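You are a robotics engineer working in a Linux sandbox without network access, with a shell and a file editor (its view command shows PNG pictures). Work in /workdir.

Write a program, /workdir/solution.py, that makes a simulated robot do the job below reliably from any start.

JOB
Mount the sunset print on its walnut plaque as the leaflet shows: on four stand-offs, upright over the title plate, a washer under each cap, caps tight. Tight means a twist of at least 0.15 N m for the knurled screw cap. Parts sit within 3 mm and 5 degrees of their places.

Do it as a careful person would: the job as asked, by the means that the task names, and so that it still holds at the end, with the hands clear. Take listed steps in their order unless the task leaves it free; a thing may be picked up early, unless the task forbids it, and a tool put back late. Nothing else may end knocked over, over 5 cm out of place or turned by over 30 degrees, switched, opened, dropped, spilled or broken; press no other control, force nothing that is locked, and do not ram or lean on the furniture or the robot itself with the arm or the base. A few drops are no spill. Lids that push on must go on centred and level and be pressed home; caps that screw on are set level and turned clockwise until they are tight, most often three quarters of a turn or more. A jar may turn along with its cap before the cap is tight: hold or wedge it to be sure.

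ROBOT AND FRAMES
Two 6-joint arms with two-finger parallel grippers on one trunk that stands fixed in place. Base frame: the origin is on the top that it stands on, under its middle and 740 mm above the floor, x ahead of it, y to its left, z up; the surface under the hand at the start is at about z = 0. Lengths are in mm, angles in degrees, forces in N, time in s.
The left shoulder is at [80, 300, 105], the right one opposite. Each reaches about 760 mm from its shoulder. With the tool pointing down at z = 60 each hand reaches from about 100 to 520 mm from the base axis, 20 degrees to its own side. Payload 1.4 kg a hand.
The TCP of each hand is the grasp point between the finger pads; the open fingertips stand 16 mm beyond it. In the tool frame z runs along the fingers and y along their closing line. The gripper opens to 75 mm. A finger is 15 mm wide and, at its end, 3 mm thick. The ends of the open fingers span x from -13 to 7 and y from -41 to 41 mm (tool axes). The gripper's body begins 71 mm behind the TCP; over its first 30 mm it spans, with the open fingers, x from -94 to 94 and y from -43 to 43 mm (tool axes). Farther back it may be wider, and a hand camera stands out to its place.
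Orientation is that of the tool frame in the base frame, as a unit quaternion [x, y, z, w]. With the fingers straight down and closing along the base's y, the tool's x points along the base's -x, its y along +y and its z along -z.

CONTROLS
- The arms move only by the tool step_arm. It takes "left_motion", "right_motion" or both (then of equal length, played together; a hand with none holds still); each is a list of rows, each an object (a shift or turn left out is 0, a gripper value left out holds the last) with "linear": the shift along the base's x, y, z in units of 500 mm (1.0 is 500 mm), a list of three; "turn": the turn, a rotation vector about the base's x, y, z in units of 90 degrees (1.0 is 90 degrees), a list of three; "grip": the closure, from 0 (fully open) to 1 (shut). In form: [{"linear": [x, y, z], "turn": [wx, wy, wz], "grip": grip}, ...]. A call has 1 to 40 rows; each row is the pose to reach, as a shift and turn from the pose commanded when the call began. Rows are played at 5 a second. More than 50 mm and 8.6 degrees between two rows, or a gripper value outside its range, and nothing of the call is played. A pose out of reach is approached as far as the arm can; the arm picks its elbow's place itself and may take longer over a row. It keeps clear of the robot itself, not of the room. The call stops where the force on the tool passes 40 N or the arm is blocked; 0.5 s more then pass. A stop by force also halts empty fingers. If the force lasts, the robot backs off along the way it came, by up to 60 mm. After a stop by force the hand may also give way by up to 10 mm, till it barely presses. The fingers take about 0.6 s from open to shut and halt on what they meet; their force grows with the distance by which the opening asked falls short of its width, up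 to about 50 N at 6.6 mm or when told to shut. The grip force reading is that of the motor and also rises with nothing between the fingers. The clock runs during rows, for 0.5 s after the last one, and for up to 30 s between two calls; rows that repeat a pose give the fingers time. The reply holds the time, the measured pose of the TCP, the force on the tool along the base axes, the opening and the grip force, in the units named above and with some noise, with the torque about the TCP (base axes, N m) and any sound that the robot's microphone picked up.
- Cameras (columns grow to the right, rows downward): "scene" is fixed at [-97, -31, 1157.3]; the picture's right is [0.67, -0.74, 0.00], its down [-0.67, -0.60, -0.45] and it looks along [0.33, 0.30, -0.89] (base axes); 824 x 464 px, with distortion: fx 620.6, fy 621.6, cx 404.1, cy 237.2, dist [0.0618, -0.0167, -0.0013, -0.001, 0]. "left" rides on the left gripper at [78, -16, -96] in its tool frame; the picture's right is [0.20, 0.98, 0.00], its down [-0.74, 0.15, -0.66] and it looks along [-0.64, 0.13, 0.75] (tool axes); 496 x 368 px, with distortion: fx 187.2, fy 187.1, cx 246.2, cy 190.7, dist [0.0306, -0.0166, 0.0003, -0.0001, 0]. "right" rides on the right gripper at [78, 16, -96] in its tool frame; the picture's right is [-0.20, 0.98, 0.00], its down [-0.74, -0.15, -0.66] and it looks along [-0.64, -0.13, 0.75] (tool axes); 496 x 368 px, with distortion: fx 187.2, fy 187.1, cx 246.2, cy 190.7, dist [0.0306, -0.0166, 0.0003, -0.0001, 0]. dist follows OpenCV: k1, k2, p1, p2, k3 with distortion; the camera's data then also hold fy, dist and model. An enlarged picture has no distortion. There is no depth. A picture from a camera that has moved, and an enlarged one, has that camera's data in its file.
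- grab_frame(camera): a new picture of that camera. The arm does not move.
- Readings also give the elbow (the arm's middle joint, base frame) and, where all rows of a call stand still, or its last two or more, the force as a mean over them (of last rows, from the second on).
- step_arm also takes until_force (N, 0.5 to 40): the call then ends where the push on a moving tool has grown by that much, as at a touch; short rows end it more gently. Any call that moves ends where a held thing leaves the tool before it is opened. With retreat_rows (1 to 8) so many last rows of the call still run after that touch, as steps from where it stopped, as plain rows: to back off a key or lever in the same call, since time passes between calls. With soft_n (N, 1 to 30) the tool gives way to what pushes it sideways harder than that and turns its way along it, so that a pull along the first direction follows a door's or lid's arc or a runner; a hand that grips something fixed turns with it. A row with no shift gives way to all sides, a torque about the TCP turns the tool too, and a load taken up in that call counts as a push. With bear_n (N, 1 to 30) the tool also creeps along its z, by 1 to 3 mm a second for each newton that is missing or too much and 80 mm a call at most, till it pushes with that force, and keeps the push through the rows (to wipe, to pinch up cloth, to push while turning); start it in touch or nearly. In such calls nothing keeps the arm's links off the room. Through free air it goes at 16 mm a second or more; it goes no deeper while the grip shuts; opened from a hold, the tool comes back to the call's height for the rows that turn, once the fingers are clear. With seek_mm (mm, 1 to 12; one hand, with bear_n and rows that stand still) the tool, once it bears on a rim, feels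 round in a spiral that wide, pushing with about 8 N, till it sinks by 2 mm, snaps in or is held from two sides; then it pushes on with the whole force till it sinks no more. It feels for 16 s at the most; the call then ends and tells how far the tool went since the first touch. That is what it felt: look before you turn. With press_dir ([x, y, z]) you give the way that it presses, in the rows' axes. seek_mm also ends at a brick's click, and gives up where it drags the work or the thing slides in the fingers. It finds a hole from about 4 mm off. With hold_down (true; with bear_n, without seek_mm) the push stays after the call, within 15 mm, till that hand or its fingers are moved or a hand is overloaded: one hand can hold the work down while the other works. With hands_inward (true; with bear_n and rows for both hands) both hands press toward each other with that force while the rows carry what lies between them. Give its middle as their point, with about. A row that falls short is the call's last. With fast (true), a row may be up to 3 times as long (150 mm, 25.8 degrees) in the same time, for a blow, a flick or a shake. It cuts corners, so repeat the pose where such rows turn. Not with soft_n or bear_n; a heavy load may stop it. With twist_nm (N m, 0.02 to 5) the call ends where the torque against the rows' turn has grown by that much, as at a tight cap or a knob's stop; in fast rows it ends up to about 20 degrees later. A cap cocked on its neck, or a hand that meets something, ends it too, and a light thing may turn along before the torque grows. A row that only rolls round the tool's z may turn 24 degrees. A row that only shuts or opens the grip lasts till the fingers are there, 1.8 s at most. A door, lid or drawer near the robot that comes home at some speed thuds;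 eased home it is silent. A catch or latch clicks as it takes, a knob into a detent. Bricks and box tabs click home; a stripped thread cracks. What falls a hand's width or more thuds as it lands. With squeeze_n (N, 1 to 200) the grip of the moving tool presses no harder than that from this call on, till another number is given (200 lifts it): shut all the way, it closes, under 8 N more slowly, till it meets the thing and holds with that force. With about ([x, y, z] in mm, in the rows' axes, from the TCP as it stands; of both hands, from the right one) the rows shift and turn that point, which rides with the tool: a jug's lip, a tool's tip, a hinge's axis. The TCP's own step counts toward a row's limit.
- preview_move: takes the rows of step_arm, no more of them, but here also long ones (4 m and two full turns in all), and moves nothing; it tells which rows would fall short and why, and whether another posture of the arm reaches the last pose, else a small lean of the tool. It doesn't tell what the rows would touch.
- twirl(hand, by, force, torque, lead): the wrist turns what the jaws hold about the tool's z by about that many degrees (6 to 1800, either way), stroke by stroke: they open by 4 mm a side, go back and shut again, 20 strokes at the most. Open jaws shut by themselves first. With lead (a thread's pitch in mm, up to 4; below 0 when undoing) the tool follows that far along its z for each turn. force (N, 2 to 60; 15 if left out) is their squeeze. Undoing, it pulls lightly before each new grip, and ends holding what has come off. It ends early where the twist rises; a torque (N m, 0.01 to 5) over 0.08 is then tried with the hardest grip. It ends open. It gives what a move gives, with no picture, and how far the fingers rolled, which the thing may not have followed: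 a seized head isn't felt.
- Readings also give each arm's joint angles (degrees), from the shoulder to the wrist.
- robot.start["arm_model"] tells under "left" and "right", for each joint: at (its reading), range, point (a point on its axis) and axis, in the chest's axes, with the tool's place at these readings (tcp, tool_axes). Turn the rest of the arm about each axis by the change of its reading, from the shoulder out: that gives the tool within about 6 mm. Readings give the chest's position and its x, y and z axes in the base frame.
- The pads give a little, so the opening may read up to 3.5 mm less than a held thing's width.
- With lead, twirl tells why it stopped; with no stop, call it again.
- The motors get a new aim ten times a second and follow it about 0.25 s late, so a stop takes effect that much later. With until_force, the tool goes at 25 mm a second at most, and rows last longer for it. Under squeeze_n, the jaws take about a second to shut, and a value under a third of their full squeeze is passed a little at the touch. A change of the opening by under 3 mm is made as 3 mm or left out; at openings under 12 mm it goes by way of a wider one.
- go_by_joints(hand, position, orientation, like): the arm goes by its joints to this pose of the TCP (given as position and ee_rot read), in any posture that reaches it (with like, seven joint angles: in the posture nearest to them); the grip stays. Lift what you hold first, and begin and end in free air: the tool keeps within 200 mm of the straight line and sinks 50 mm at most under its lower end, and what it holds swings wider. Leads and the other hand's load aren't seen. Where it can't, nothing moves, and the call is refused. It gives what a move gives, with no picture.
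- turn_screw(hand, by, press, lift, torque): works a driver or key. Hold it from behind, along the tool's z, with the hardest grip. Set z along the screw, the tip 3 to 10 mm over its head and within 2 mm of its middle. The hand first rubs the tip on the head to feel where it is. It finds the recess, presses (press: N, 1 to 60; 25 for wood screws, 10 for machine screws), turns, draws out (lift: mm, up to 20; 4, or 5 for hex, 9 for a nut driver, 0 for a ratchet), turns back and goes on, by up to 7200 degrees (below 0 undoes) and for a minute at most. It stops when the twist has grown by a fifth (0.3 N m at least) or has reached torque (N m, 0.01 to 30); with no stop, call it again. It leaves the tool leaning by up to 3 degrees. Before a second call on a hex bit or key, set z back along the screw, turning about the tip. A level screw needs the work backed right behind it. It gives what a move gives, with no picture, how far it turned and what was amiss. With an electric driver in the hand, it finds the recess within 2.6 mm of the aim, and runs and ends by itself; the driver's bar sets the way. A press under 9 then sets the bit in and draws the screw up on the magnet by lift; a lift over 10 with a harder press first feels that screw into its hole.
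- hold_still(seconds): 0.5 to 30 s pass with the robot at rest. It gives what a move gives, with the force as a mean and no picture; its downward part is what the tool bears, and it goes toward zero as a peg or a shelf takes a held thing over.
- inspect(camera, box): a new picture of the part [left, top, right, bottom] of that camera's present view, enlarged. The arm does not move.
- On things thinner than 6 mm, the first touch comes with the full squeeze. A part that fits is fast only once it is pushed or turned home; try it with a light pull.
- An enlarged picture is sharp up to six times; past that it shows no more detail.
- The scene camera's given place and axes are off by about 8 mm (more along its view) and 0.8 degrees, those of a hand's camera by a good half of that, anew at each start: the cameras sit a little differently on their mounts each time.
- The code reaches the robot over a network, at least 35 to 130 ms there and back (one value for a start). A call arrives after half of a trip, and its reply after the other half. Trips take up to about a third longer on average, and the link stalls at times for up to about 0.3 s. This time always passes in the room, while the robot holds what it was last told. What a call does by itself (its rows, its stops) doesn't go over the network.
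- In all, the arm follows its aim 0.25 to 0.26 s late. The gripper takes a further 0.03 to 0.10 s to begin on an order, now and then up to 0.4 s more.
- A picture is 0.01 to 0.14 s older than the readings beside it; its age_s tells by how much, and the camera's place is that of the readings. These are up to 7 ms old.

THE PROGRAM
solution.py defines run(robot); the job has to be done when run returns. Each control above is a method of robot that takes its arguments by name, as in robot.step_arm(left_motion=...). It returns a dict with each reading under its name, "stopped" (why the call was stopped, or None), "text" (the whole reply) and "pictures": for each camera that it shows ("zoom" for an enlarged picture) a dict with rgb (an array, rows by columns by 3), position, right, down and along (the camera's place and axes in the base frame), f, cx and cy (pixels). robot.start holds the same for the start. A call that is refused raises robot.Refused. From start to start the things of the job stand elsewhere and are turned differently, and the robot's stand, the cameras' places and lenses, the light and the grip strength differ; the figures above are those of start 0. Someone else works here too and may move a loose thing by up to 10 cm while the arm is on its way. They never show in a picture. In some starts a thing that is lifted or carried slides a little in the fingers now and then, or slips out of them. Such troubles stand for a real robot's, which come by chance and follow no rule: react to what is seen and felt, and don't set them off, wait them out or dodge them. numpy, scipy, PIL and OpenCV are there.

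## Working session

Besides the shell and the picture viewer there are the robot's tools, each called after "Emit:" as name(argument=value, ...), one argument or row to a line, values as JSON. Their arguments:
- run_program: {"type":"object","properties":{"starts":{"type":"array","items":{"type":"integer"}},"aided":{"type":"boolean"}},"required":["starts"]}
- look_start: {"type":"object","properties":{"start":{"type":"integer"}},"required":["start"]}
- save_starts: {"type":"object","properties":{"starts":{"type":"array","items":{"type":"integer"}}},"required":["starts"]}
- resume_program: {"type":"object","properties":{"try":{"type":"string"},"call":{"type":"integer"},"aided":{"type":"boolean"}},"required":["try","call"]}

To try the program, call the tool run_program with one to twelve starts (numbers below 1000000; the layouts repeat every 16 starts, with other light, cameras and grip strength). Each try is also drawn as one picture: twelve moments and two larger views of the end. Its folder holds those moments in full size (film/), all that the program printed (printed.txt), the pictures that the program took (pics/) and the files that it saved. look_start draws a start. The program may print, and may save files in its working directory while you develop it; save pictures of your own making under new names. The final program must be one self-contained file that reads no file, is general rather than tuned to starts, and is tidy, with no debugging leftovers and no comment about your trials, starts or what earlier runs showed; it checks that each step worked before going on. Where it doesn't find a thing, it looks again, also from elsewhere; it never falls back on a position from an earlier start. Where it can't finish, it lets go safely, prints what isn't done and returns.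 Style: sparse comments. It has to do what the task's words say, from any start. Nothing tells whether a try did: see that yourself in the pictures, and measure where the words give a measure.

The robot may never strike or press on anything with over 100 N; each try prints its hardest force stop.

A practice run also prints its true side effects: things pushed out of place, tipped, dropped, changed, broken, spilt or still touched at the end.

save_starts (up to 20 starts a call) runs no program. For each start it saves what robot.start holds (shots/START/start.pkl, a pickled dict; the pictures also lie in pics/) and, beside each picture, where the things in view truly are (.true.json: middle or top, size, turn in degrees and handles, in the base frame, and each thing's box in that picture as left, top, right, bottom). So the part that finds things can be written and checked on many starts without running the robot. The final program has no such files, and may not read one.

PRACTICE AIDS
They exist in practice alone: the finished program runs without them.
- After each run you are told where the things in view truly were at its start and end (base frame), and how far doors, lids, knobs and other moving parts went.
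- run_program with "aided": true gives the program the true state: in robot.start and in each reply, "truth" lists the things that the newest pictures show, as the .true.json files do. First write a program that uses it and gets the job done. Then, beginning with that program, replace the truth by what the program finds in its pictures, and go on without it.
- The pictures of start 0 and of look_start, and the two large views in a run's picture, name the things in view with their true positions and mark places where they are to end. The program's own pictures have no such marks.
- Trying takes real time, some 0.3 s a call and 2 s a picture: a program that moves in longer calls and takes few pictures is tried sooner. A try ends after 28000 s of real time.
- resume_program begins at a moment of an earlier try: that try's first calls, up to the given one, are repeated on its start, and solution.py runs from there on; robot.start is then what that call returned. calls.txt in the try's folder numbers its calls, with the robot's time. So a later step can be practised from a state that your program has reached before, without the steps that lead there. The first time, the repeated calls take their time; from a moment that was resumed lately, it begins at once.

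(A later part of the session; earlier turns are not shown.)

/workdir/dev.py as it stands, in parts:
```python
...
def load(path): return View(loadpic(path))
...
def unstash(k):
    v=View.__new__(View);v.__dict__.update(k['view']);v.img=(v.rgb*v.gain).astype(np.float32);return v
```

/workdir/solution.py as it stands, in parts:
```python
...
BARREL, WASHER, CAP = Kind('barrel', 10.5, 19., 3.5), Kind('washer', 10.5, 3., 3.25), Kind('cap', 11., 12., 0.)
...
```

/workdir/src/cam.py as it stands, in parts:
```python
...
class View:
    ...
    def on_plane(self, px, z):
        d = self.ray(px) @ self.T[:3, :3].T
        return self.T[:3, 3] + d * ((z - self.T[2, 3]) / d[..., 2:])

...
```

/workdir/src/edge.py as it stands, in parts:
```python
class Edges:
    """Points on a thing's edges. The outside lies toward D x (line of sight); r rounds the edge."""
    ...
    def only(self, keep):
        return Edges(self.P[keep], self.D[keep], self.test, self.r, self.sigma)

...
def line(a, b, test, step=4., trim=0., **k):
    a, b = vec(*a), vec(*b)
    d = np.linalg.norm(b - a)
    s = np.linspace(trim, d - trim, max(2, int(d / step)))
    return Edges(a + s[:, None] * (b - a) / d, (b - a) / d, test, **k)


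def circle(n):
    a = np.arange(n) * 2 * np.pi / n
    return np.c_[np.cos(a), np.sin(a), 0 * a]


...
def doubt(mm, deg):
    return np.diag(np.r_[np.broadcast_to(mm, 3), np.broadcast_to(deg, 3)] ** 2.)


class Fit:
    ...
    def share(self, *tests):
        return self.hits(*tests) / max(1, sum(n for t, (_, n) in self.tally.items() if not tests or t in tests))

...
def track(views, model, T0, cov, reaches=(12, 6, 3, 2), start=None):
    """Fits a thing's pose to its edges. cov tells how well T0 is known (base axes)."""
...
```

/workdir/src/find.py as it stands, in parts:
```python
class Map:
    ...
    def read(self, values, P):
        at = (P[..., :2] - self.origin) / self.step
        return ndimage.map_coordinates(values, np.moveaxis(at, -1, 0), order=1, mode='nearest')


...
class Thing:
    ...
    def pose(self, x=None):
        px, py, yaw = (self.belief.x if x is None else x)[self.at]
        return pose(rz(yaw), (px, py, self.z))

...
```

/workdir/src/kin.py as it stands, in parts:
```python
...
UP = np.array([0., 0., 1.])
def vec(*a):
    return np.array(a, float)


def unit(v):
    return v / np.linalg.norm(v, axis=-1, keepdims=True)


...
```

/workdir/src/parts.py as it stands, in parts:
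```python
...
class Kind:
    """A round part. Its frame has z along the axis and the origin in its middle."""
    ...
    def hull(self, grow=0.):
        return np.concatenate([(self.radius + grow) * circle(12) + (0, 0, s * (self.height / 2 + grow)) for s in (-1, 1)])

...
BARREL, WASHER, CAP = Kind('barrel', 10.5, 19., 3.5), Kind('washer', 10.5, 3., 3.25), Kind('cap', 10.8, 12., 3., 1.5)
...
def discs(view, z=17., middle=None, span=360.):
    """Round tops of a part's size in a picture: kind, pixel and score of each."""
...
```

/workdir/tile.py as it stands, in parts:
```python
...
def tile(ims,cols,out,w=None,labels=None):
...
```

```bash
cd /workdir; cat src/find.py src/parts.py
```

```text
class Map:
    """A grid over the table."""

    def __init__(self, step, x=(-40, 760), y=(-800, 1200)):
        self.step, self.origin = step, vec(x[0], y[0])
        self.xy = np.stack(np.meshgrid(np.arange(*x, step), np.arange(*y, step), indexing='ij'), -1)

    def seen(self, view, z):
        """The picture laid on the level z, and how well each cell is seen."""
        P = np.dstack([self.xy, np.full(self.xy.shape[:2], z)])
        px, way = view.project(P), unit(view.T[:3, 3] - P)
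        blur = max(.5, .35 * self.step * view.f[0] / 300)
        return sample(cv2.GaussianBlur(view.img, (0, 0), blur), px), view.clear(px) * soft(way[..., 2], .3, 1.) ** 2

    def evidence(self, views, z, tests):
        total, weight = np.zeros((len(tests),) + self.xy.shape[:2]), .02
        for view in views:
            c, w = self.seen(view, z)
            total += [(2 * test(c) - 1) * w for test in tests]
            weight = weight + w
        return dict(zip(tests, (total / weight).astype(np.float32)))

    def read(self, values, P):
        at = (P[..., :2] - self.origin) / self.step
        return ndimage.map_coordinates(values, np.moveaxis(at, -1, 0), order=1, mode='nearest')


def within(P, size, grow=0.):
    return (np.abs(P[..., :2]) < size[:2] + grow).all(-1)


def plaque_pattern(P):
    inner, title = within(P, PLAQUE, -6), within(P - (0, -74.7, 0), vec(40., 9.))
    return {is_walnut: inner * ~title - 1. * (within(P, PLAQUE, 26) & ~within(P, PLAQUE, 8)), is_sky: 4. * title}


def board_pattern(P):
    return {is_pine: within(P, BOARD, -6) - 1. * (within(P, BOARD, 26) & ~within(P, BOARD, 8))}


def print_pattern(P):
    inner, outer = within(P, PRINT, -5), within(P, PRINT, 24) & ~within(P, PRINT, 8)
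    return {is_hills: inner * (P[..., 1] < -10) - .5 * outer, is_sky: inner * (P[..., 1] > 10) - .5 * outer,
            is_table: .4 * outer}


def matches(views, pattern, z, count=3):
    """The likeliest places (x, y, yaw) of a pattern of colours, with their scores."""
    grid, patch = Map(8), Map(8, (-184, 185), (-184, 185))
    P = np.dstack([patch.xy, 0 * patch.xy[..., 0]])
    maps = grid.evidence(views, z, list(pattern(P)))
    yaws, scores = np.arange(-180, 180, 8), []
    for yaw in yaws:
        kernels = pattern(P @ rz(yaw))
        scores.append(sum(cv2.filter2D(maps[t], -1, k.astype(np.float32), borderType=cv2.BORDER_CONSTANT)
                          for t, k in kernels.items()) / sum(np.abs(k).sum() for k in kernels.values()))
    scores, out = np.array(scores), []
    for _ in range(count):
        k, i, j = np.unravel_index(scores.argmax(), scores.shape)
        out.append((vec(*grid.xy[i, j], yaws[k]), scores[k, i, j]))
        near = np.linalg.norm(grid.xy - grid.xy[i, j], axis=-1) < 70
        scores[(np.abs(wrap(yaws - yaws[k])) < 50)[:, None, None] & near] = -1
    return out


class Thing:
    """A large flat thing whose place the belief keeps."""
    PLAY = np.r_[[.25] * 3, [.06] * 6, np.zeros(12)]

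    def __init__(self, belief, model, pattern, z, top):
        self.belief, self.model, self.pattern, self.z, self.top = belief, model, pattern, z, top
        self.at, self.known = belief.add(np.zeros(3), np.ones(3)), False

    def pose(self, x=None):
        px, py, yaw = (self.belief.x if x is None else x)[self.at]
        return pose(rz(yaw), (px, py, self.z))

    def measure(self, view):
        """Fits the thing in this picture, beginning where it is believed to be."""
        arm, belief = view.arm, self.belief
        arm.place(view)
        eye, T0 = view.T, self.pose()

        def appears(x):
            return eye @ inv(arm.camera(view, x)) @ self.pose(x)

        J = belief.slope(lambda x: gap(appears(x), T0), np.r_[arm.at, self.at], belief.x)[1]
        play = J[:, arm.at] * self.PLAY ** 2 @ J[:, arm.at].T
        cov = J @ belief.P @ J.T + play
        wide = 2.5 * Fit(T0, cov).spread(vec(80., 60., 0.)) * view.f[0] / (eye[2, 3] - self.top)
        fit = track([view], self.model, T0, cov, [r for r in (32, 20, 12, 7) if r < 1.6 * wide] + [4, 2])
        fit.view, fit.appears, fit.play = view, appears, play
        return fit

    def accept(self, fit, gate=40.):
        blur = np.linalg.inv(fit.info + 1e-6 * np.eye(6))
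        surprise = self.belief.learn(lambda x: gap(fit.appears(x), fit.T) - blur @ fit.pull,
                                     np.r_[fit.view.arm.at, self.at], blur + fit.play, gate)
        return surprise < gate

    def watch(self, view, share=.55):
        """Learns from this picture if it shows the thing. Gives the fit, placed anew, or None."""
        fit = self.measure(view)
        if fit.hits() < 30 or fit.share() < share or not self.accept(fit):
            return None
        before = view.T
        view.arm.place(view)
        fit.T = view.T @ inv(before) @ fit.T
        return fit

    def find(self, views):
        """Searches these pictures for the thing, wherever it may be."""
        saved, best = (self.belief.x.copy(), self.belief.P.copy()), None
        for view in views:
            view.arm.place(view)
        for place, score in matches(views, self.pattern, self.top):
            if score < .25:
                break
            self.belief.reset(self.at, place, (15., 15., 8.))
            rim = app(self.pose(), np.concatenate([e.P for e in self.model(vec(0., 0., 500.), None)]))
            for view in sorted(views, key=lambda v: -(v.clear(v.project(rim)) * unit(v.T[:3, 3] - rim)[:, 2]).sum())[:2]:
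                fit = self.measure(view)
                fit.worth = fit.hits() * fit.share() ** 2 * score
                sure = fit.share() > .6 and fit.hits() > 50 and fit.spread(vec(80., 60., 0.)) < 4
                if sure and (best is None or fit.worth > best[0].worth):
                    best = fit, place
        self.belief.x, self.belief.P = saved
        if best is None:
            return False
        fit, place = best
        self.belief.reset(self.at, place, (40., 40., 20.))
        self.known = self.accept(fit)
        for view in views:
            if self.known and view is not fit.view:
                self.watch(view)
        return self.known


def face_edge(a, b):
    return soft(np.linalg.norm(np.log((a + 10.) / (b + 10.)), axis=-1), .08, .25) * soft(is_table(a), .9, .5)


def hole_edge(a, b):
    return differ(a, b) * soft(light(b) - light(a), .05, .3)


def flank_edge(a, b):
    return soft(np.linalg.norm(np.log((a + 10.) / (b + 10.)), axis=-1), .03, .14)


def black_edge(a, b):
    return soft(light(b) - light(a), .04, .25) * soft(a.max(-1), 125, 100)


class Kind:
    """A round part. Its frame has z along the axis and the origin in its middle."""

    def __init__(self, name, radius, height, hole, dome=0.):
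        self.name, self.radius, self.height, self.hole, self.dome = name, radius, height, hole, dome

    def model(self, eye, view):
        out, half = [], self.height / 2
        rim, dark = circle(48), self is WASHER
        toward = rim @ eye - self.radius > 0
        for end in (1, -1):
            cut = self.dome * (end > 0)
            shown = end * eye[2] > half
            e = Edges((self.radius - cut) * rim + (0, 0, end * (half - cut)), end * np.cross(UP, rim) * (1 if shown else -1),
                      black_edge if dark else face_edge if abs(eye[2]) < 60 or shown else flank_edge, cut, .5)
            if not shown:
                e.D = -e.D * np.sign((np.cross(e.D, eye - e.P) @ UP) * -end)[:, None]
            out.append(e if shown and not dark else e.only(~toward if shown else toward))
            if shown and self.hole and not cut:
                out.append(Edges(self.hole * circle(20) + (0, 0, end * half), end * np.cross(UP, circle(20)),
                                 flank_edge if dark else hole_edge, 0., .5))
        if np.hypot(*eye[:2]) > 2 * self.radius and not dark:
            low, high = vec(0, 0, 1.5 - half), vec(0, 0, half - 1.5 - self.dome)
            out += [line(a, b, flank_edge, 1.5, r=self.radius, sigma=.5) for a, b in ((low, high), (high, low))]
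        return out

    def hull(self, grow=0.):
        return np.concatenate([(self.radius + grow) * circle(12) + (0, 0, s * (self.height / 2 + grow)) for s in (-1, 1)])

    def level(self, axis):
        """How high the middle lies over its support."""
        return abs(axis[2]) * self.height / 2 + self.radius * math.sqrt(max(0., 1 - axis[2] ** 2))


BARREL, WASHER, CAP = Kind('barrel', 10.5, 19., 3.5), Kind('washer', 10.5, 3., 3.25), Kind('cap', 10.8, 12., 3., 1.5)


def along(axis, p):
    """A pose at p with its z along this axis."""
    turn = np.cross(UP, axis)
    angle = math.degrees(math.atan2(np.linalg.norm(turn), axis[2]))
    return pose(rotv(angle * unit(turn + (1e-9, 0, 0))), p)


def examine(view, px, ground, kinds):
    """Tries the ways in which a part could lie at this pixel. Gives the best fit, with its kind."""
    def attempt(kind, tilt, bearing, mm, deg):
        axis = rz(bearing) @ ry(tilt) @ UP
        z = ground + kind.level(axis)
        face = axis * math.copysign(kind.height / 2, axis[2]) * (tilt != 90)
        T = along(axis, view.on_plane(px, z + face[2]) - face)
        zoom = view.f[0] / np.linalg.norm(T[:3, 3] - view.T[:3, 3])
        fit = track([view], kind.model, T, doubt((4., 4., mm), deg), (3.5 * zoom, 1.6 * zoom, 4, 2.5))
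        fit.kind, fit.worth = kind, fit.share() * soft(fit.hits(), 10, 40) - .03 * (tilt > 0)
        return fit

    fits = [attempt(kind, 0, 0, 1., 1.5) for kind in kinds]
    if max(f.worth for f in fits) < .85:
        for kind in kinds:
            fits += [attempt(kind, 25, bearing, 1.5, 8.) for bearing in range(0, 360, 60)]
            if kind is not WASHER:
                fits += [attempt(kind, 90, b, 1., (1.5, 1.5, 15.)) for b in range(0, 360 if kind is CAP else 180, 23)]
            if kind is CAP:
                fits.append(attempt(kind, 180, 0, 1., 1.5))
    return sorted(fits, key=lambda f: -f.worth)


def band(values, step, inner, outer):
    """Means over a ring round every cell."""
    n = int(outer / step) + 1
    r = step * np.hypot(*np.mgrid[-n:n + 1, -n:n + 1])
    kernel = (soft(r, outer + step / 2, outer - step / 2) * soft(r, inner - step / 2, inner + step / 2)).astype(np.float32)
    return cv2.filter2D(values.astype(np.float32), -1, kernel / kernel.sum())


def discs(view, z=17., middle=None, span=360.):
    """Round tops of a part's size in a picture: kind, pixel and score of each."""
    step = 1.5
    x, y = view.T[:2, 3] if middle is None else middle[:2]
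    grid = Map(step, (x - span, x + span), (y - span, y + span))
    c, weight = grid.seen(view, z)
    shown = weight > .03
    whole = (band(shown, step, -9, 9.) > .97) & (band(shown, step, 13., 19.) > .6)
    steel, black, lit = is_steel(c), is_black(c), light(c)

    def around(values):
        return band(values * shown, step, 13.5, 19.) / np.maximum(band(shown, step, 13.5, 19.), .1)

    hole = band(lit, step, 5., 8.5) - band(lit, step, -9, 2.2)
    ground = np.maximum.reduce([is_table(c), is_pine(c), is_walnut(c), is_hills(c)])
    scores = (band(steel, step, 4.5, 9.) - around(steel)) * soft(around(ground), .3, .7), \
        (band(black, step, 4.5, 9.) - around(black)) * soft(around(ground), .2, .6)
    out = []
    for dark, score in enumerate(scores):
        score = cv2.GaussianBlur(score, (0, 0), .8) * whole
        for i, j in zip(*np.nonzero((score > .35) & (score == ndimage.maximum_filter(score, 15)))):
            near = hole[max(i - 2, 0):i + 3, max(j - 2, 0):j + 3].max()
            kind = WASHER if dark else BARREL if near > .25 else CAP
            out.append((kind, view.project(vec(*grid.xy[i, j], z)), score[i, j], weight[i, j], near))
    return out
```

```bash
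cd /workdir; cat src/room.py src/scene.py exp/base.py exp/e6.py dev.py t.py tile.py; ls runs
```

```text
def hand_points(arm, width):
    """Balls (x, y, z, radius) that stand for the hand, in the tool frame."""
    out = []
    for z, far, thick in ((16, -5, 2.5), (8, -14.5, 3), (0, -20, 4.2), (-15, -30, 6.5), (-30, -40, 12), (-45, -50, 18),
                          (-62, -62, 26)):
        out += [(x, s * (width / 2 + y), z, 0) for x in np.linspace(far, 7 - .06 * z, 3 if z > -20 else 4)
                for y in (0, thick) for s in (-1, 1)]
    out += [(x, y, z, 12) for x in (-78, -44, -10) for y in (-34, 0, 34) for z in (-80, -95)]
    lens = arm.lens()[:3, 3]
    out += [(*lens, 22), (*(lens + (-10, 0, -25)), 22), (20, lens[1] / 2, -125, 20), (-44, 0, -125, 40), (-44, 0, -166, 38)]
    if arm.load is not None:
        out += [(*p, 0) for p in arm.load]
    return vec(*out)


def arm_points(arm, path, width):
    """Balls on the hand, wrist and forearm, for each of these joint angles."""
    hand, errors, out = hand_points(arm, width), arm.belief.x[arm.at], []
    for q in path:
        frames = arm.chain.frames(q + errors[3:9])
        fore = np.linspace(frames[3][:3, 3], frames[2][:3, 3], 5)[:4]
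        out.append(np.r_[np.c_[app(frames[6], hand[:, :3]) + errors[:3], hand[:, 3]], np.c_[fore + errors[:3], [40] * 4]])
    return np.array(out)


class Room:
    """What the arms must keep clear of."""
    TRUNK, CLUTTER = (0., 0., 48., 900.), 32.

    def __init__(self):
        self.grid, self.blocks, self.posts = Map(8), [], []

    def chart(self, views):
        """Where the top is bare, where things stand on it, and where it ends at the wall and the leaflets."""
        grid, bare = self.grid, 0
        for view in views:
            view.arm.place(view)
            c, weight = grid.seen(view, 0.)
            bare = bare + np.array([weight * is_table(c), weight])
        x, y = grid.xy[..., 0], grid.xy[..., 1]
        bare = ndimage.binary_opening((bare[0] > .3 * bare[1]) & (bare[1] > .002), np.ones((2, 2)))
        self.wall = y[0][bare[(x[:, 0] > 80) & (x[:, 0] < 640)].sum(0) > 6].max()
        for T, size, _ in self.blocks:
            bare |= within(app(inv(T), np.dstack([grid.xy, 0 * x])), size, 30)
        for px, py, r, top in self.posts:
            bare |= np.hypot(x - px, y - py) < r + 18 + top / 3 * (top < 100)
        self.bare = bare
        tall = ndimage.binary_opening(~bare, np.ones((9, 9)), border_value=1) & (x > 400) & (y < self.wall - 30)
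        front = ndimage.minimum_filter1d(np.where(tall, x, 720.).min(0), 5)
        self.front = lambda at: np.interp(at, y[0], front)
        self.open = ndimage.distance_transform_edt(bare | ~ndimage.binary_opening(~bare, np.ones((2, 2)))) * grid.step - 8

    def distance(self, P, floor=True):
        """How far each ball is from the nearest thing; tall things count as 12 mm nearer."""
        x, y, z, r = np.moveaxis(P, -1, 0)
        d = np.minimum(self.wall - y, (self.front(y) + z / 2 - x) * .89) - 12
        d = np.minimum(d, np.maximum(self.grid.read(self.open, P), z - self.CLUTTER))
        for T, size, low in self.blocks:
            out = np.abs(app(inv(T), P[..., :3])[..., :2]) - size[:2]
            out = np.concatenate([out, np.maximum(z - size[2], low - z)[..., None]], -1)
            d = np.minimum(d, np.linalg.norm(np.maximum(out, 0), axis=-1) + np.minimum(out.max(-1), 0))
        for px, py, radius, top in [self.TRUNK, *self.posts]:
            side, over = np.hypot(x - px, y - py) - radius - 12 * (top > 100), z - top
            d = np.minimum(d, np.hypot(np.maximum(side, 0), np.maximum(over, 0)) + np.minimum(np.maximum(side, over), 0))
        return (np.minimum(d, z) if floor else d) - r

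    def clearance(self, arm, path, width):
        """The least distance kept at each of these joint angles. Only the fingers may come down to the table."""
        P = arm_points(arm, path, width)
        d = np.minimum(self.distance(P, False), np.where(P[..., 3] > 0, P[..., 2] - P[..., 3], 8 * P[..., 2] + 8))
        hand = P[:, :-4]
        own = np.hypot(*np.moveaxis(hand[..., :2] - arm.chain.base[:2], -1, 0)) - 48 - hand[..., 3]
        return np.minimum(d.min(1), own.min(1))

    def passes(self, arm, path, width, margin):
        """Whether a path in the joints keeps the margin, or near its ends what they keep."""
        dense = np.concatenate([np.linspace(a, b, int(np.abs(a - b).max() / 2) + 2) for a, b in zip(path, path[1:])])
        d = self.clearance(arm, dense, width)
        tips = np.array([arm.chain.fk(q)[:3, 3] for q in dense])
        need = [min(d[i], margin) - 1 + .15 * np.linalg.norm(tips - tips[i], axis=1) for i in (0, -1)]
        return (d >= np.minimum(np.minimum(*need), margin)).all()

    def route(self, arm, start, goal, width, margin=12.):
        """A clear path in the joints, or None."""
        def raised(q, by):
            return [q for q in [leaning(arm, shifted(arm.tool(q), by * UP))] if q is not None]

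        def tucked(q):
            return [vec(q[0], 8., 84., 78., .5 * q[4], q[5])]

        choices = [([], []), (raised(start, 45), []), ([], raised(goal, 45)), (raised(start, 45), raised(goal, 45)),
                   (raised(start, 90), raised(goal, 90))]
        choices += [(a + tucked(start), tucked(goal) + b) for a, b in choices[3:]]
        for a, b in choices:
            if self.passes(arm, [start, *a, *b, goal], width, margin):
                return [*a, *b, goal]
        rng = np.random.default_rng(0)
        for _ in range(60):
            a, b = choices[rng.integers(len(choices))]
            via = (start + goal) / 2 + rng.normal(0, 1, 6) * (15, 15, 20, 20, 25, 25) - (0, 10, 0, 0, 0, 0)
            if arm.chain.room(via) > 2 and self.passes(arm, [start, *a[:1], via, *b[:1], goal], width, margin):
                return [*a[:1], via, *b[:1], goal]
        return None


def leaning(arm, T, room=2.5):
    """Joint angles for this pose, the fingers swung outward as far as that takes."""
    across = np.cross(unit((T[:3, 3] - arm.chain.base) * [1, 1, 0]), UP)
    for lean in range(0, 49, 4):
        q = arm.solve(pose(rotv(lean * across) @ T[:3, :3], T[:3, 3]))
        if arm.chain.room(q) > room:
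            return q
    return None


class Part:
    """A small part as last seen: its middle, and how often and how well it has shown as each kind."""

    def __init__(self, middle):
        self.middle, self.votes, self.weight, self.axis = middle, {}, 0., UP

    @property
    def kind(self):
        return max(self.votes, key=self.votes.get)


class Scene:
    """Both arms, and what they have seen."""

    def __init__(self, robot):
        self.robot, self.belief, self.room = robot, Belief(), Room()
        self.left, self.right = self.arms = [Arm(robot, side, self.belief) for side in ('left', 'right')]
        self.plaque = Thing(self.belief, plaque_model, plaque_pattern, 0., PLAQUE[2])
        self.board = Thing(self.belief, board_model, board_pattern, 0., BOARD[2])
        self.print = Thing(self.belief, print_model, print_pattern, PRINT[2], PRINT[2])
        self.things = [self.plaque, self.board, self.print]
        self.parts, self.views, self.rest = [], {arm: [arm.wide] for arm in self.arms}, None
        self.chart()

    def other(self, arm):
        return self.right if arm is self.left else self.left

    def furnish(self, arm=None, without=()):
        """Tells the room what stands in it, the other arm included."""
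        blocks, posts = [], [(*a.chain.base[:2], 50., 450.) for a in self.arms if a is not arm]
        if self.plaque.known:
            blocks.append((self.plaque.pose(), PLAQUE, -1.))
            posts += [(*p[:2], 3., p[2]) for p in app(self.plaque.pose(), STUDS)]
        if self.board.known:
            blocks.append((self.board.pose(), BOARD, -1.))
            posts += [(*p[:2], 3., 21.) for p in self.pins()]
        if self.print.known:
            blocks.append((self.print.pose(), PRINT, -1.))
        posts += [(*p.middle[:2], 11. + 4 * (p.axis[2] < .97), p.middle[2] + max(p.kind.height / 2, 12 * (p.axis[2] < .97)))
                  for p in self.parts if p not in without]
        if arm is not None:
            idle = self.other(arm)
            posts += [(*p[:2], p[3], 450.) for p in arm_points(idle, [idle.q], idle.width)[0] if p[3] > 15]
        self.room.blocks, self.room.posts = blocks, posts

    def pins(self):
        return app(self.board.pose(), [(x, y, 0.) for x in (-78, -26, 26, 78) for y in (-58, 58)])

    def chart(self):
        self.furnish()
        self.room.chart([view for views in self.views.values() for view in views])

    def support(self, p):
        """The height of what lies under this point."""
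        for thing, size in ((self.plaque, PLAQUE), (self.board, BOARD)):
            if thing.known and within(app(inv(thing.pose()), p), size):
                return size[2]
        return 0.

    def travel(self, arm, goal, width=None, pace=34.):
        width = arm.width if width is None else width
        self.furnish(arm)
        path = self.room.route(arm, arm.q, goal, max(width, arm.width) if arm.load is None else arm.width)
        if path is None:
            raise Setback('no clear path')
        if arm.follow(path, pace, **({} if arm.load is not None else {'grip': width})):
            raise Setback('the arm was stopped on its way')

    def park(self, arm):
        away = -arm.chain.sign
        self.travel(arm, vec(12. * away, -12., 98., 80., 0., 60. * away))

    def survey(self, arm):
        """Sweeps the hand's camera over the table, from the middle outward as far as the wall allows."""
        away, views = -arm.chain.sign, []
        for bearing in (5, -25, -55, 0, 32, 60):
            if bearing:
                bearing *= away
                goal = leaning(arm, pose(down(bearing - 90 * away, -25), rz(bearing) @ vec(330, 0, 40) + arm.chain.base))
                self.furnish(arm)
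                if self.room.clearance(arm, [goal], 0.)[0] < 12:
                    continue
                self.travel(arm, goal, 0.)
                views.append(arm.look())
            if bearing in (0, 32 * away, 60 * away):
                self.take_in(arm, views)
        self.take_in(arm, views)
        self.list_parts(views)
        self.chart()

    def take_in(self, arm, views):
        fresh = [view for view in views if view not in self.views[arm]]
        if len(self.views[arm]) == 1:
            arm.find_fingers(self.views[arm] + views)
        self.views[arm] += fresh
        for thing in self.things:
            if thing.known:
                for view in sorted(fresh, key=lambda v: np.linalg.norm(gap(v.T, thing.pose())[:2])):
                    thing.watch(view)
            elif fresh:
                thing.find(views)
        self.chart()

    def list_parts(self, views):
        for view in views:
            view.arm.place(view)
            for kind, px, score, weight, _ in discs(view):
                top = view.on_plane(px, 17.)
                pinned = self.board.known and np.linalg.norm(self.pins()[:, :2] - top[:2], axis=1).min() < 9
                if score < .7 or kind is WASHER and not pinned:
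                    continue
                z = 20. if kind is WASHER else self.support(top) + kind.height
                middle = view.on_plane(px, z) - UP * kind.height / 2
                part = next((p for p in self.parts if np.linalg.norm((p.middle - middle)[:2]) < 15), None)
                if part is None:
                    self.parts.append(part := Part(middle))
                part.votes[kind] = part.votes.get(kind, 0.) + score ** 4 * math.sqrt(weight)
                if weight * score > part.weight:
                    part.middle, part.weight = middle, weight * score


import pickle,time,traceback
np.set_printoptions(precision=2,suppress=True,linewidth=170)
class Log:
    def __init__(s,robot):
        s.r=robot; s.log=[]; s.start=robot.start; s.Refused=robot.Refused; s.tag=None; s.truth={}; s.keep=[]
        s.log.append(dict(name='start',args={},out={k:v for k,v in robot.start.items() if k!='pictures'},tag=None))
    def __getattr__(s,n):
        def f(**k):
            o=getattr(s.r,n)(**k)
            for t in o.get('truth') or []: s.truth[(t['name'],tuple(t['centre']))]=t
            s.log.append(dict(name=n,args=k,out={a:b for a,b in o.items() if a!='pictures'},tag=s.tag))
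            if o['stopped'] or 'out of reach' in o['text']: print('  !',len(s.log)-1,n,o['stopped'],[l[:200] for l in o['text'].split('\n') if 'reach' in l])
            return o
        return f
    def stash(s,tag,v,**k):
        v.arm.place(v);d={a:b for a,b in v.__dict__.items() if a not in('arm','img')};d['open']=d['open'].astype(np.uint8)
        s.keep.append(dict(tag=tag,view=d,lens=v.arm.lens(),side=v.arm.side,call=len(s.log)-1,**k))
    def save(s):
        pickle.dump(s.log,open('log.pkl','wb'));pickle.dump((s.keep,list(s.truth.values())),open('keep.pkl','wb'))
def run(robot):
    r=Log(robot)
    try: main(r)
    finally: r.save()
def main(r):
    S=Scene(r)
    S.survey(S.left);S.park(S.left);S.survey(S.right);S.park(S.right)
    print('wall',S.room.wall,[t.known for t in S.things],[(p.kind.name[0],round(float(max(p.votes.values())),1)) for p in S.parts])
    for a in S.arms: print(S.belief.x[a.at][:15])
    pickle.dump((S.room.bare,S.room.front(S.room.grid.xy[0,:,1]),S.room.wall),open('room.pkl','wb'))
    todo=[p for p in S.parts if p.kind is not WASHER]+[p for p in S.parts if p.kind is WASHER][:1]
    near=lambda p:min(S.arms,key=lambda a:np.linalg.norm((p.middle-a.chain.base)[:2]))
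    for arm in S.arms:
        for p in sorted([p for p in todo if near(p) is arm],key=lambda p:heading(p.middle-arm.chain.base)):
            az=heading(p.middle-arm.chain.base);S.furnish(arm);best=[]
            for yaw in range(-90,91,30):
                q=leaning(arm,pose(down(az+yaw),p.middle*[1,1,0]+(0,0,80)))
                if q is not None: best.append((min(S.room.clearance(arm,[q],40.)[0],15)-np.abs(q-arm.q).max()/100,yaw,q))
            c,yaw,q=max(best,key=lambda b:b[0])
            try: S.travel(arm,q,40.)
            except Setback as e: print('setback',e,p.middle,c);continue
            r.stash('near',arm.zoom(p.middle,60),middle=p.middle,kind=p.kind.name,board=S.board.pose(),err=arm.q-q,terr=gap(arm.tool(),arm.tool(q)))
        S.park(arm)
import json,pickle,glob,os,sys,time
for f in 'kin cam edge things belief arm find parts room scene'.split()+os.environ.get('MORE','').split():
    exec(compile(open(f'/workdir/src/{f}.py').read(),f'/workdir/src/{f}.py','exec'))
from tile import tile
np.set_printoptions(precision=2,suppress=True,linewidth=170)
def loadpic(path):
    d=json.load(open(path[:-4]+'.json'));d['rgb']=cv2.imread(path)[:,:,::-1].copy();return d
def load(path): return View(loadpic(path))
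def draw(v,T,model,z=2,im=None,col=(255,255,0)):
    if im is None: im=cv2.resize((v.rgb[:,:,::-1]*(.6+.4*v.open[...,None])).astype(np.uint8),None,fx=z,fy=z,interpolation=cv2.INTER_CUBIC)
    eye=app(inv(T),v.T[:3,3])
    for e in model(eye,v):
        if not len(e.P):continue
        P,_=e.seen_from(eye);px=v.pix(app(inv(v.T)@T,P))
        for p in px[v.clear(px)]: cv2.circle(im,tuple(np.round(((p+.5)*z-.5)*16).astype(int).tolist()),14,col,-1,cv2.LINE_AA,4)
    return im
class Fake: pass
def survey_data(d):
    """arms and views of a logged survey run"""
    L=pickle.load(open(d+'/log.pkl','rb'));r=Fake();r.start=dict(L[0]['out']);r.start['pictures']={c:loadpic(f'{d}/pics/000_{c}.png') for c in ('left','right')}
    B=Belief();arms={s:Arm(r,s,B) for s in ('left','right')};views={s:[arms[s].make_view(r.start['pictures'][s])] for s in arms}
    files={s:sorted(glob.glob(f'{d}/pics/*_{s}.png'))[1:] for s in arms};cmd={s:a.chain.fk(a.q) for s,a in arms.items()};truth={}
    for e in L:
        for t in e['out'].get('truth') or []: truth[(t['name'],tuple(t['centre']))]=t
        if e['name']=='step_arm':
            for s,a in arms.items():
                if s+'_motion' in e['args']:
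                    w=e['args'][s+'_motion'][-1];cmd[s]=moved(cmd[s],np.r_[vec(*w['linear'])*500,vec(*w['turn'])*90]);a.aim=a.chain.ik(cmd[s]);a.note(e['out'])
        if e['name']=='grab_frame':
            s=e['args']['camera'];p=loadpic(files[s].pop(0));a=arms[s];a.q=a.chain.ik(View(p).T@inv(a.mount));views[s].append(a.make_view(p))
    return r,B,arms,views,list(truth.values())
def unstash(k):
    v=View.__new__(View);v.__dict__.update(k['view']);v.img=(v.rgb*v.gain).astype(np.float32);return v
exec(open('dev.py').read())
ims=[];lab=[];rows=[]
for d in ['runs/011_start1']+sorted(glob.glob('runs/012_*')):
    K,T=pickle.load(open(d+'/keep.pkl','rb'))
    for k in K:
        v=unstash(k);t=min(T,key=lambda t:np.linalg.norm(k['middle'][:2]-t['centre'][:2])+99*(t['size'][0]>25));real=np.linalg.norm(k['middle'][:2]-t['centre'][:2])<15
        if not real and k['middle'][0]>560: continue
        t0=time.time();W=k['kind']=='washer'
        ds=[x for x in discs(v,17.,k['middle'],40.) if (x[0] is WASHER)==W]
        if not ds: print(d[-2:],real,'none');continue
        x=max(ds,key=lambda x:x[2]);p=v.on_plane(x[1],17.)
        g=17. if W else 8.*within(app(inv(k['board']),p),BOARD)
        fs=examine(v,x[1],g,[WASHER] if W else [BARREL,CAP]);f=fs[0];tilt=math.degrees(math.acos(np.clip(f.T[2,2],-1,1)))
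        ok=real and f.kind.name in t['name'] and abs(tilt-t['tilt'])<6
        rows.append((f.kind.name,real,ok,f.worth,*(f.T[:3,3]-t['centre']),time.time()-t0))
        if not ok or f.worth<.7 or t['tilt']>1 or len(rows)<4:
            ims.append(draw(v,f.T,f.kind.model,1)[54:314,118:378]);lab.append(f"{d[-2:]} {t['name'][-3:] if real else '-'}{t['tilt']} {f.kind.name[0]}{tilt:.0f} {f.worth:.2f} {x[2]:.1f}")
for n in('barrel','cap','washer'):
    a=np.array([r[3:] for r in rows if r[0]==n and r[2]]);print(n,len(a),np.percentile(a[:,0],[0,20,50]),a[:,1:].mean(0),a[:,1:].std(0))
print(len(ims));tile(ims[:28],7,'v/a.png',1820,lab)
import sys,cv2,numpy as np
def tile(ims,cols,out,w=None,labels=None):
    h0=max(i.shape[0] for i in ims);w0=max(i.shape[1] for i in ims)
    rows=(len(ims)+cols-1)//cols
    S=np.zeros((rows*h0,cols*w0,3),np.uint8)
    for k,i in enumerate(ims):
        y,x=k//cols*h0,k%cols*w0
        S[y:y+i.shape[0],x:x+i.shape[1]]=i
        if labels: cv2.putText(S,str(labels[k]),(x+4,y+16),0,.5,(0,255,255),1,cv2.LINE_AA)
    if w and S.shape[1]>w: S=cv2.resize(S,None,fx=w/S.shape[1],fy=w/S.shape[1],interpolation=cv2.INTER_AREA)
    cv2.imwrite(out,S)
if __name__=='__main__':
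    f=sys.argv[2:]
    tile([cv2.imread(x) for x in f],int(sys.argv[1]),'/workdir/v/a.png',1700,[x.split('/')[-1][:-4] for x in f])
002_start1
003_start13
004_start13
005_start13
006_start13
007_start13
008_start13
009_start13
010_start0
010_start1
010_start2
010_start3
010_start4
010_start5
010_start6
010_start7
011_start1
012_start10
012_start11
012_start12
012_start13
012_start14
012_start15
012_start4
012_start8
012_start9
```

View /workdir/start0/pics/000_scene.png

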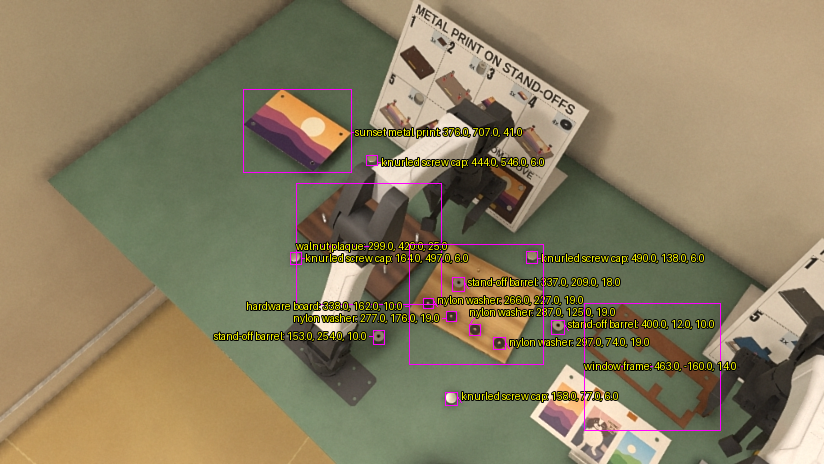

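```bash
cd /workdir; cat > lay.py <<'E'
import json,glob,numpy as np
for s in range(16):
    T={}
    for f in glob.glob(f'shots/{s}/**/*.true.json',recursive=True):
        d=json.load(open(f))
        for t in (d if isinstance(d,list) else d.get('things',d)):
            T[(t['name'],tuple(t.get('centre',t.get('middle'))))]=t
    o=[]
    for (n,c),t in sorted(T.items()):
        k={'walnut plaque':'PL','sunset metal print':'PR','hardware board':'BD','stand-off barrel':'b','knurled screw cap':'c'}.get(n)
        if not k: continue
        if k in'bc':
            rl=np.hypot(c[0]-60,c[1]-300);rr=np.hypot(c[0]-60,c[1]+300)
            o.append(f"{k}({c[0]:.0f},{c[1]:.0f}|{rl:.0f}{'*' if t.get('tilt',0)>5 else ''})")
        else: o.append(f"{k}({c[0]:.0f},{c[1]:.0f},{t['yaw']:.0f})")
    print(s,' '.join(o))
E
python3 lay.py; ls shots/0 shots/0/*|head -20
```

```text
0 BD(338,162,-79) c(158,77|244) c(164,497|223) c(444,546|456) c(490,138|460) b(153,254|104) b(337,209|292) b(400,12|446) b(471,286|411) PR(376,707,-85) PL(299,420,-91)
1 c(197,-2|332) c(370,23|416) c(441,79|440) c(456,332|397) b(182,163|183) b(351,99|354) b(425,186|382*) b(536,185|490) PR(385,696,-103) PL(270,391,-67)
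2 BD(323,-190,-90) c(147,39|275) c(149,-120|429) c(311,-178|540) c(537,-163|665) b(308,-306|655) b(447,137|420) b(464,-34|524) b(499,-323|762) PR(243,412,-51) PL(314,90,-90)
3 BD(312,323,-89) c(167,267|112) c(297,171|270) c(325,228|275) c(407,221|356*) b(150,414|145) b(318,310|258) b(352,587|409) b(409,171|372) PR(212,795,-89) PL(188,568,-7)
4 BD(323,-290,-90) c(340,-403|757*) c(424,-80|526) c(486,-102|586) c(544,-375|831) b(122,-417|720) b(448,-327|737) b(454,-143|593) PR(252,292,-63) PL(222,14,-100)
5 c(152,51|265) c(179,178|170) c(325,6|396) c(459,139|430) b(163,257|112) b(338,230|287) b(383,9|435) b(460,224|407) PR(383,711,-59) PL(314,430,10)
6 BD(273,260,-90) c(144,316|86) c(270,125|273) c(323,327|264) c(467,218|415) b(261,355|208) b(319,265|261) b(399,116|386) PR(325,828,-48) PL(312,536,-106)
7 c(213,-261|581) c(357,-176|561*) c(412,-5|466) c(508,-99|600) b(107,154|153) b(314,-146|513) b(358,-264|638) b(463,17|492) PR(309,486,-58) PL(288,215,-170)
8 c(121,26|281) c(426,-41|500) c(453,465|426) c(513,104|494) b(263,265|206) b(440,29|467) b(448,316|388) b(495,168|455) PR(286,710,-102) PL(282,424,-93)
9 c(160,-16|331) c(317,-2|397*) c(460,102|446) c(469,219|417) b(132,94|218) b(202,209|169) b(459,312|399) b(516,125|488) PR(281,694,-81) PL(271,398,110)
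10 BD(361,94,-107) c(120,111|198) c(208,93|254) c(459,256|401) c(496,321|437) b(136,249|92) b(396,156|366) b(450,20|480*) PR(418,680,-68) PL(316,379,-89)
11 c(122,217|104) c(329,24|385) c(407,194|363*) c(448,42|466) b(366,119|356) b(413,516|414) b(494,45|503) b(543,75|533) PR(353,668,-109) PL(285,409,88)
12 c(333,114|330) c(371,23|416) c(457,171|417) c(519,53|521) b(165,186|155) b(322,70|349) b(413,264|355) b(432,362|377) PR(227,706,-60) PL(277,417,-90)
13 BD(323,-190,-90) c(156,130|195) c(323,-326|679) c(366,-203|589) c(460,-135|591) b(80,-120|420) b(452,90|445) b(455,-68|540) b(493,18|517) PR(340,356,-97) PL(319,104,-87)
14 BD(262,257,-91) c(136,253|89) c(305,93|321) c(343,387|296) c(413,169|377) b(72,103|197) b(248,233|200) b(410,381|359) b(413,251|356) PR(280,812,-73) PL(303,537,-172)
15 BD(328,-187,-90) c(199,-192|511) c(246,-354|680) c(459,-132|588) c(474,-234|676) b(157,-189|499) b(402,-257|654) b(442,-26|502) b(450,-72|539) PR(245,374,-83) PL(293,110,-80)
shots/0/start.pkl

shots/0:
pics
start.pkl

shots/0/pics:
000_left.json
000_left.png
000_left.true.json
000_right.json
000_right.png
000_right.true.json
000_scene.json
000_scene.png
000_scene.true.json
```

```bash
cd /workdir; cat > t2.py <<'E'
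exec(open('dev.py').read())
ims=[];lab=[]
for d in ['runs/011_start1']+sorted(glob.glob('runs/012_*')):
    K,T=pickle.load(open(d+'/keep.pkl','rb'))
    for k in K:
        v=unstash(k);t=min(T,key=lambda t:np.linalg.norm(k['middle'][:2]-t['centre'][:2])+99*(t['size'][0]>25));real=np.linalg.norm(k['middle'][:2]-t['centre'][:2])<15
        if real and 'cap' in t['name']:
            ds=[x for x in discs(v,12.,k['middle'],40.) if x[0] is not WASHER]
            if not ds: continue
            x=max(ds,key=lambda x:x[2]);c=np.round(x[1]).astype(int)
            im=v.rgb[max(c[1]-90,0):c[1]+110,max(c[0]-100,0):c[0]+100,::-1]
            ims.append(np.ascontiguousarray(im));lab.append(f"{d[-2:]} {t['tilt']}")
print(len(ims));tile(ims[:32],8,'v/a.png',1800,lab)
E
python3 t2.py
```

```text
39
```

View /workdir/v/a.png

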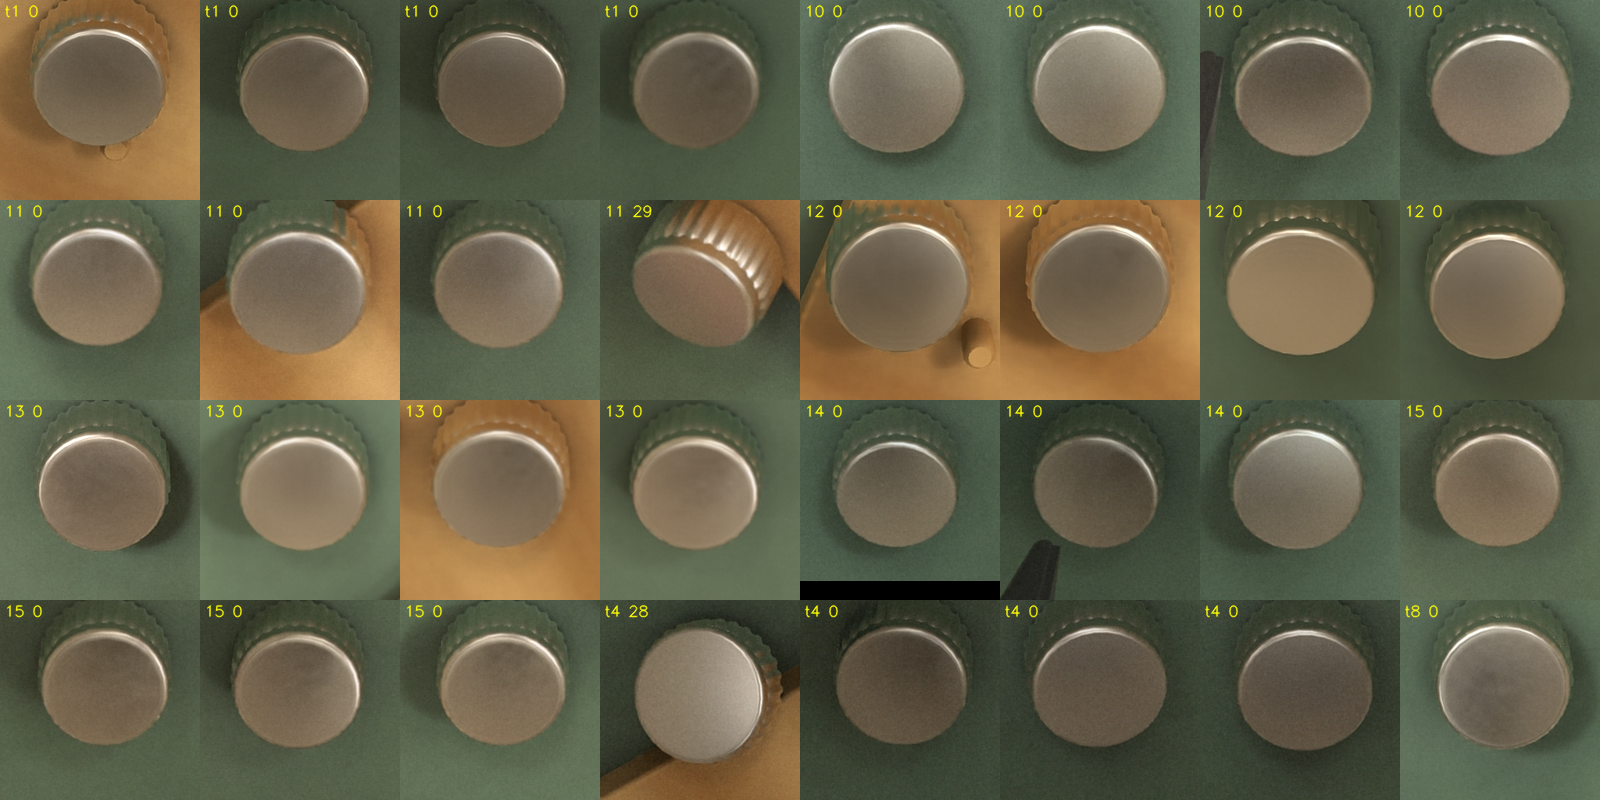

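```bash
cd /workdir; python3 - <<'E'
import re
s=open('src/parts.py').read()
a=s.index('class Kind:');b=s.index('    def hull(')
s=s[:a]+'''class Kind:
    """A round part. Its frame has z along the axis and the origin in its middle."""

    def __init__(self, name, radius, height, hole, face=None):
        self.name, self.radius, self.height, self.hole, self.face = name, radius, height, hole, face

    def model(self, eye, view):
        out, half = [], self.height / 2
        rim, dark = circle(48), self is WASHER
        toward = rim @ eye - self.radius > 0
        for end in (1, -1):
            closed = self.face is not None and end > 0
            radius, z = self.face if closed else (self.radius, half)
            shown = end * eye[2] > half
            e = Edges(radius * rim + (0, 0, end * z), end * np.cross(UP, rim) * (1 if shown else -1),
                      black_edge if dark else face_edge if abs(eye[2]) < 60 or shown else flank_edge, 0., .5)
            if not shown:
                e.D = -e.D * np.sign((np.cross(e.D, eye - e.P) @ UP) * -end)[:, None]
            out.append(e if shown and not dark else e.only(~toward if shown else toward))
            if shown and not closed:
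                out.append(Edges(self.hole * circle(20) + (0, 0, end * half), end * np.cross(UP, circle(20)),
                                 flank_edge if dark else hole_edge, 0., .5))
        if np.hypot(*eye[:2]) > 2 * self.radius and not dark:
            low, high = vec(0, 0, 1.5 - half), vec(0, 0, half - (1.5 if self.face is None else 3.))
            out += [line(a, b, flank_edge, 1.5, r=self.radius, sigma=.5) for a, b in ((low, high), (high, low))]
        return out

'''+s[b:]
s=s.replace("Kind('cap', 10.8, 12., 3., 1.5)","Kind('cap', 10.8, 12., 3., (10., 5.6))")
open('src/parts.py','w').write(s)
E
cat > t2.py <<'E'
exec(open('dev.py').read())
D=[]
for d in ['runs/011_start1']+sorted(glob.glob('runs/012_*')):
    K,T=pickle.load(open(d+'/keep.pkl','rb'))
    for k in K:
        v=unstash(k);t=min(T,key=lambda t:np.linalg.norm(k['middle'][:2]-t['centre'][:2])+99*(t['size'][0]>25));real=np.linalg.norm(k['middle'][:2]-t['centre'][:2])<15
        if real and 'cap' in t['name'] and t['tilt']<1:
            ds=[x for x in discs(v,12.,k['middle'],40.) if x[0] is not WASHER]
            if not ds: continue
            x=max(ds,key=lambda x:x[2]);D.append((v,x[1],t['centre'][2]-6,t))
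for R in (10.8,11.):
 for r in (9.6,9.8,10.,10.2):
  for z in (5.4,6.):
    CAP.face=(r,z);CAP.radius=R;rows=[]
    for v,px,g,t in D:
        T=pose(p=v.on_plane(px,g+12)-UP*6);zoom=v.f[0]/np.linalg.norm(T[:3,3]-v.T[:3,3])
        f=track([v],CAP.model,T,doubt((4,4,3.),8.),(3.5*zoom,1.6*zoom,4,2.5))
        w=unit((v.T[:3,3]-f.T[:3,3])*[1,1,0])
        rows.append((f.share(),f.T[2,3]-g-6,np.degrees(f.T[:3,2]@w),np.degrees(f.T[:3,2]@np.cross(UP,w))))
    print(R,r,z,np.median(rows,0),np.std(rows,0))
E
python3 t2.py
```

```text
10.8 9.6 5.4 [0.84 4.72 3.8  0.16] [0.04 1.89 0.98 1.11]
10.8 9.6 6.0 [0.82 3.64 4.53 0.03] [0.04 1.88 0.92 1.26]
10.8 9.8 5.4 [0.87 3.46 2.34 0.31] [0.05 1.94 0.93 0.82]
10.8 9.8 6.0 [0.84 1.94 2.93 0.37] [0.06 1.91 1.   0.97]
10.8 10.0 5.4 [0.87 2.23 0.9  0.29] [0.05 1.99 0.92 0.97]
10.8 10.0 6.0 [0.86 0.97 1.62 0.11] [0.04 1.87 1.   0.95]
10.8 10.2 5.4 [ 0.88  0.25 -0.28  0.23] [0.06 1.89 0.84 1.23]
10.8 10.2 6.0 [ 0.85 -0.91  0.69  0.1 ] [0.05 1.97 0.92 1.18]
11.0 9.6 5.4 [0.81 3.5  5.04 0.56] [0.04 1.89 1.04 1.18]
11.0 9.6 6.0 [0.81 2.43 5.64 0.51] [0.04 1.88 0.98 1.26]
11.0 9.8 5.4 [0.85 2.56 3.4  0.32] [0.04 1.84 1.07 1.01]
11.0 9.8 6.0 [0.83 1.18 4.06 0.11] [0.05 1.89 1.06 1.03]
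11.0 10.0 5.4 [0.89 0.97 1.83 0.19] [0.05 2.   1.08 0.92]
11.0 10.0 6.0 [0.86 0.03 2.48 0.03] [0.06 1.99 1.07 0.92]
11.0 10.2 5.4 [ 0.9  -0.27  0.36  0.36] [0.05 2.03 0.94 1.24]
11.0 10.2 6.0 [ 0.88 -1.03  1.03  0.27] [0.05 2.13 0.95 1.07]
```

```bash
cd /workdir; sed -i "s/Kind('cap', 10.8, 12., 3., (10., 5.6))/Kind('cap', 11., 12., 3., (10.2, 5.4))/" src/parts.py; python3 t.py; cat > t2.py <<'E'
exec(open('dev.py').read())
ims=[];lab=[]
for d in ['runs/011_start1']+sorted(glob.glob('runs/012_*')):
    K,T=pickle.load(open(d+'/keep.pkl','rb'))
    for k in K:
        if k['kind']=='washer': ims.append(unstash(k).rgb[:,:,::-1])
tile(ims[:6],3,'v/b.png',1200)
E
python3 t2.py
```

```text
11 False none
t4 False none
t8 False none
t8 False none
barrel 39 [0.65 0.86 0.9 ] [0.45 0.68 0.52 0.14] [2.65 2.91 1.2  0.23]
cap 39 [0.8  0.87 0.89] [ 0.21  1.03 -0.26  0.21] [3.28 2.35 1.92 0.28]
washer 10 [0.87 0.88 0.91] [0.48 0.42 0.63 0.04] [3.14 1.58 1.58 0.03]
14
```

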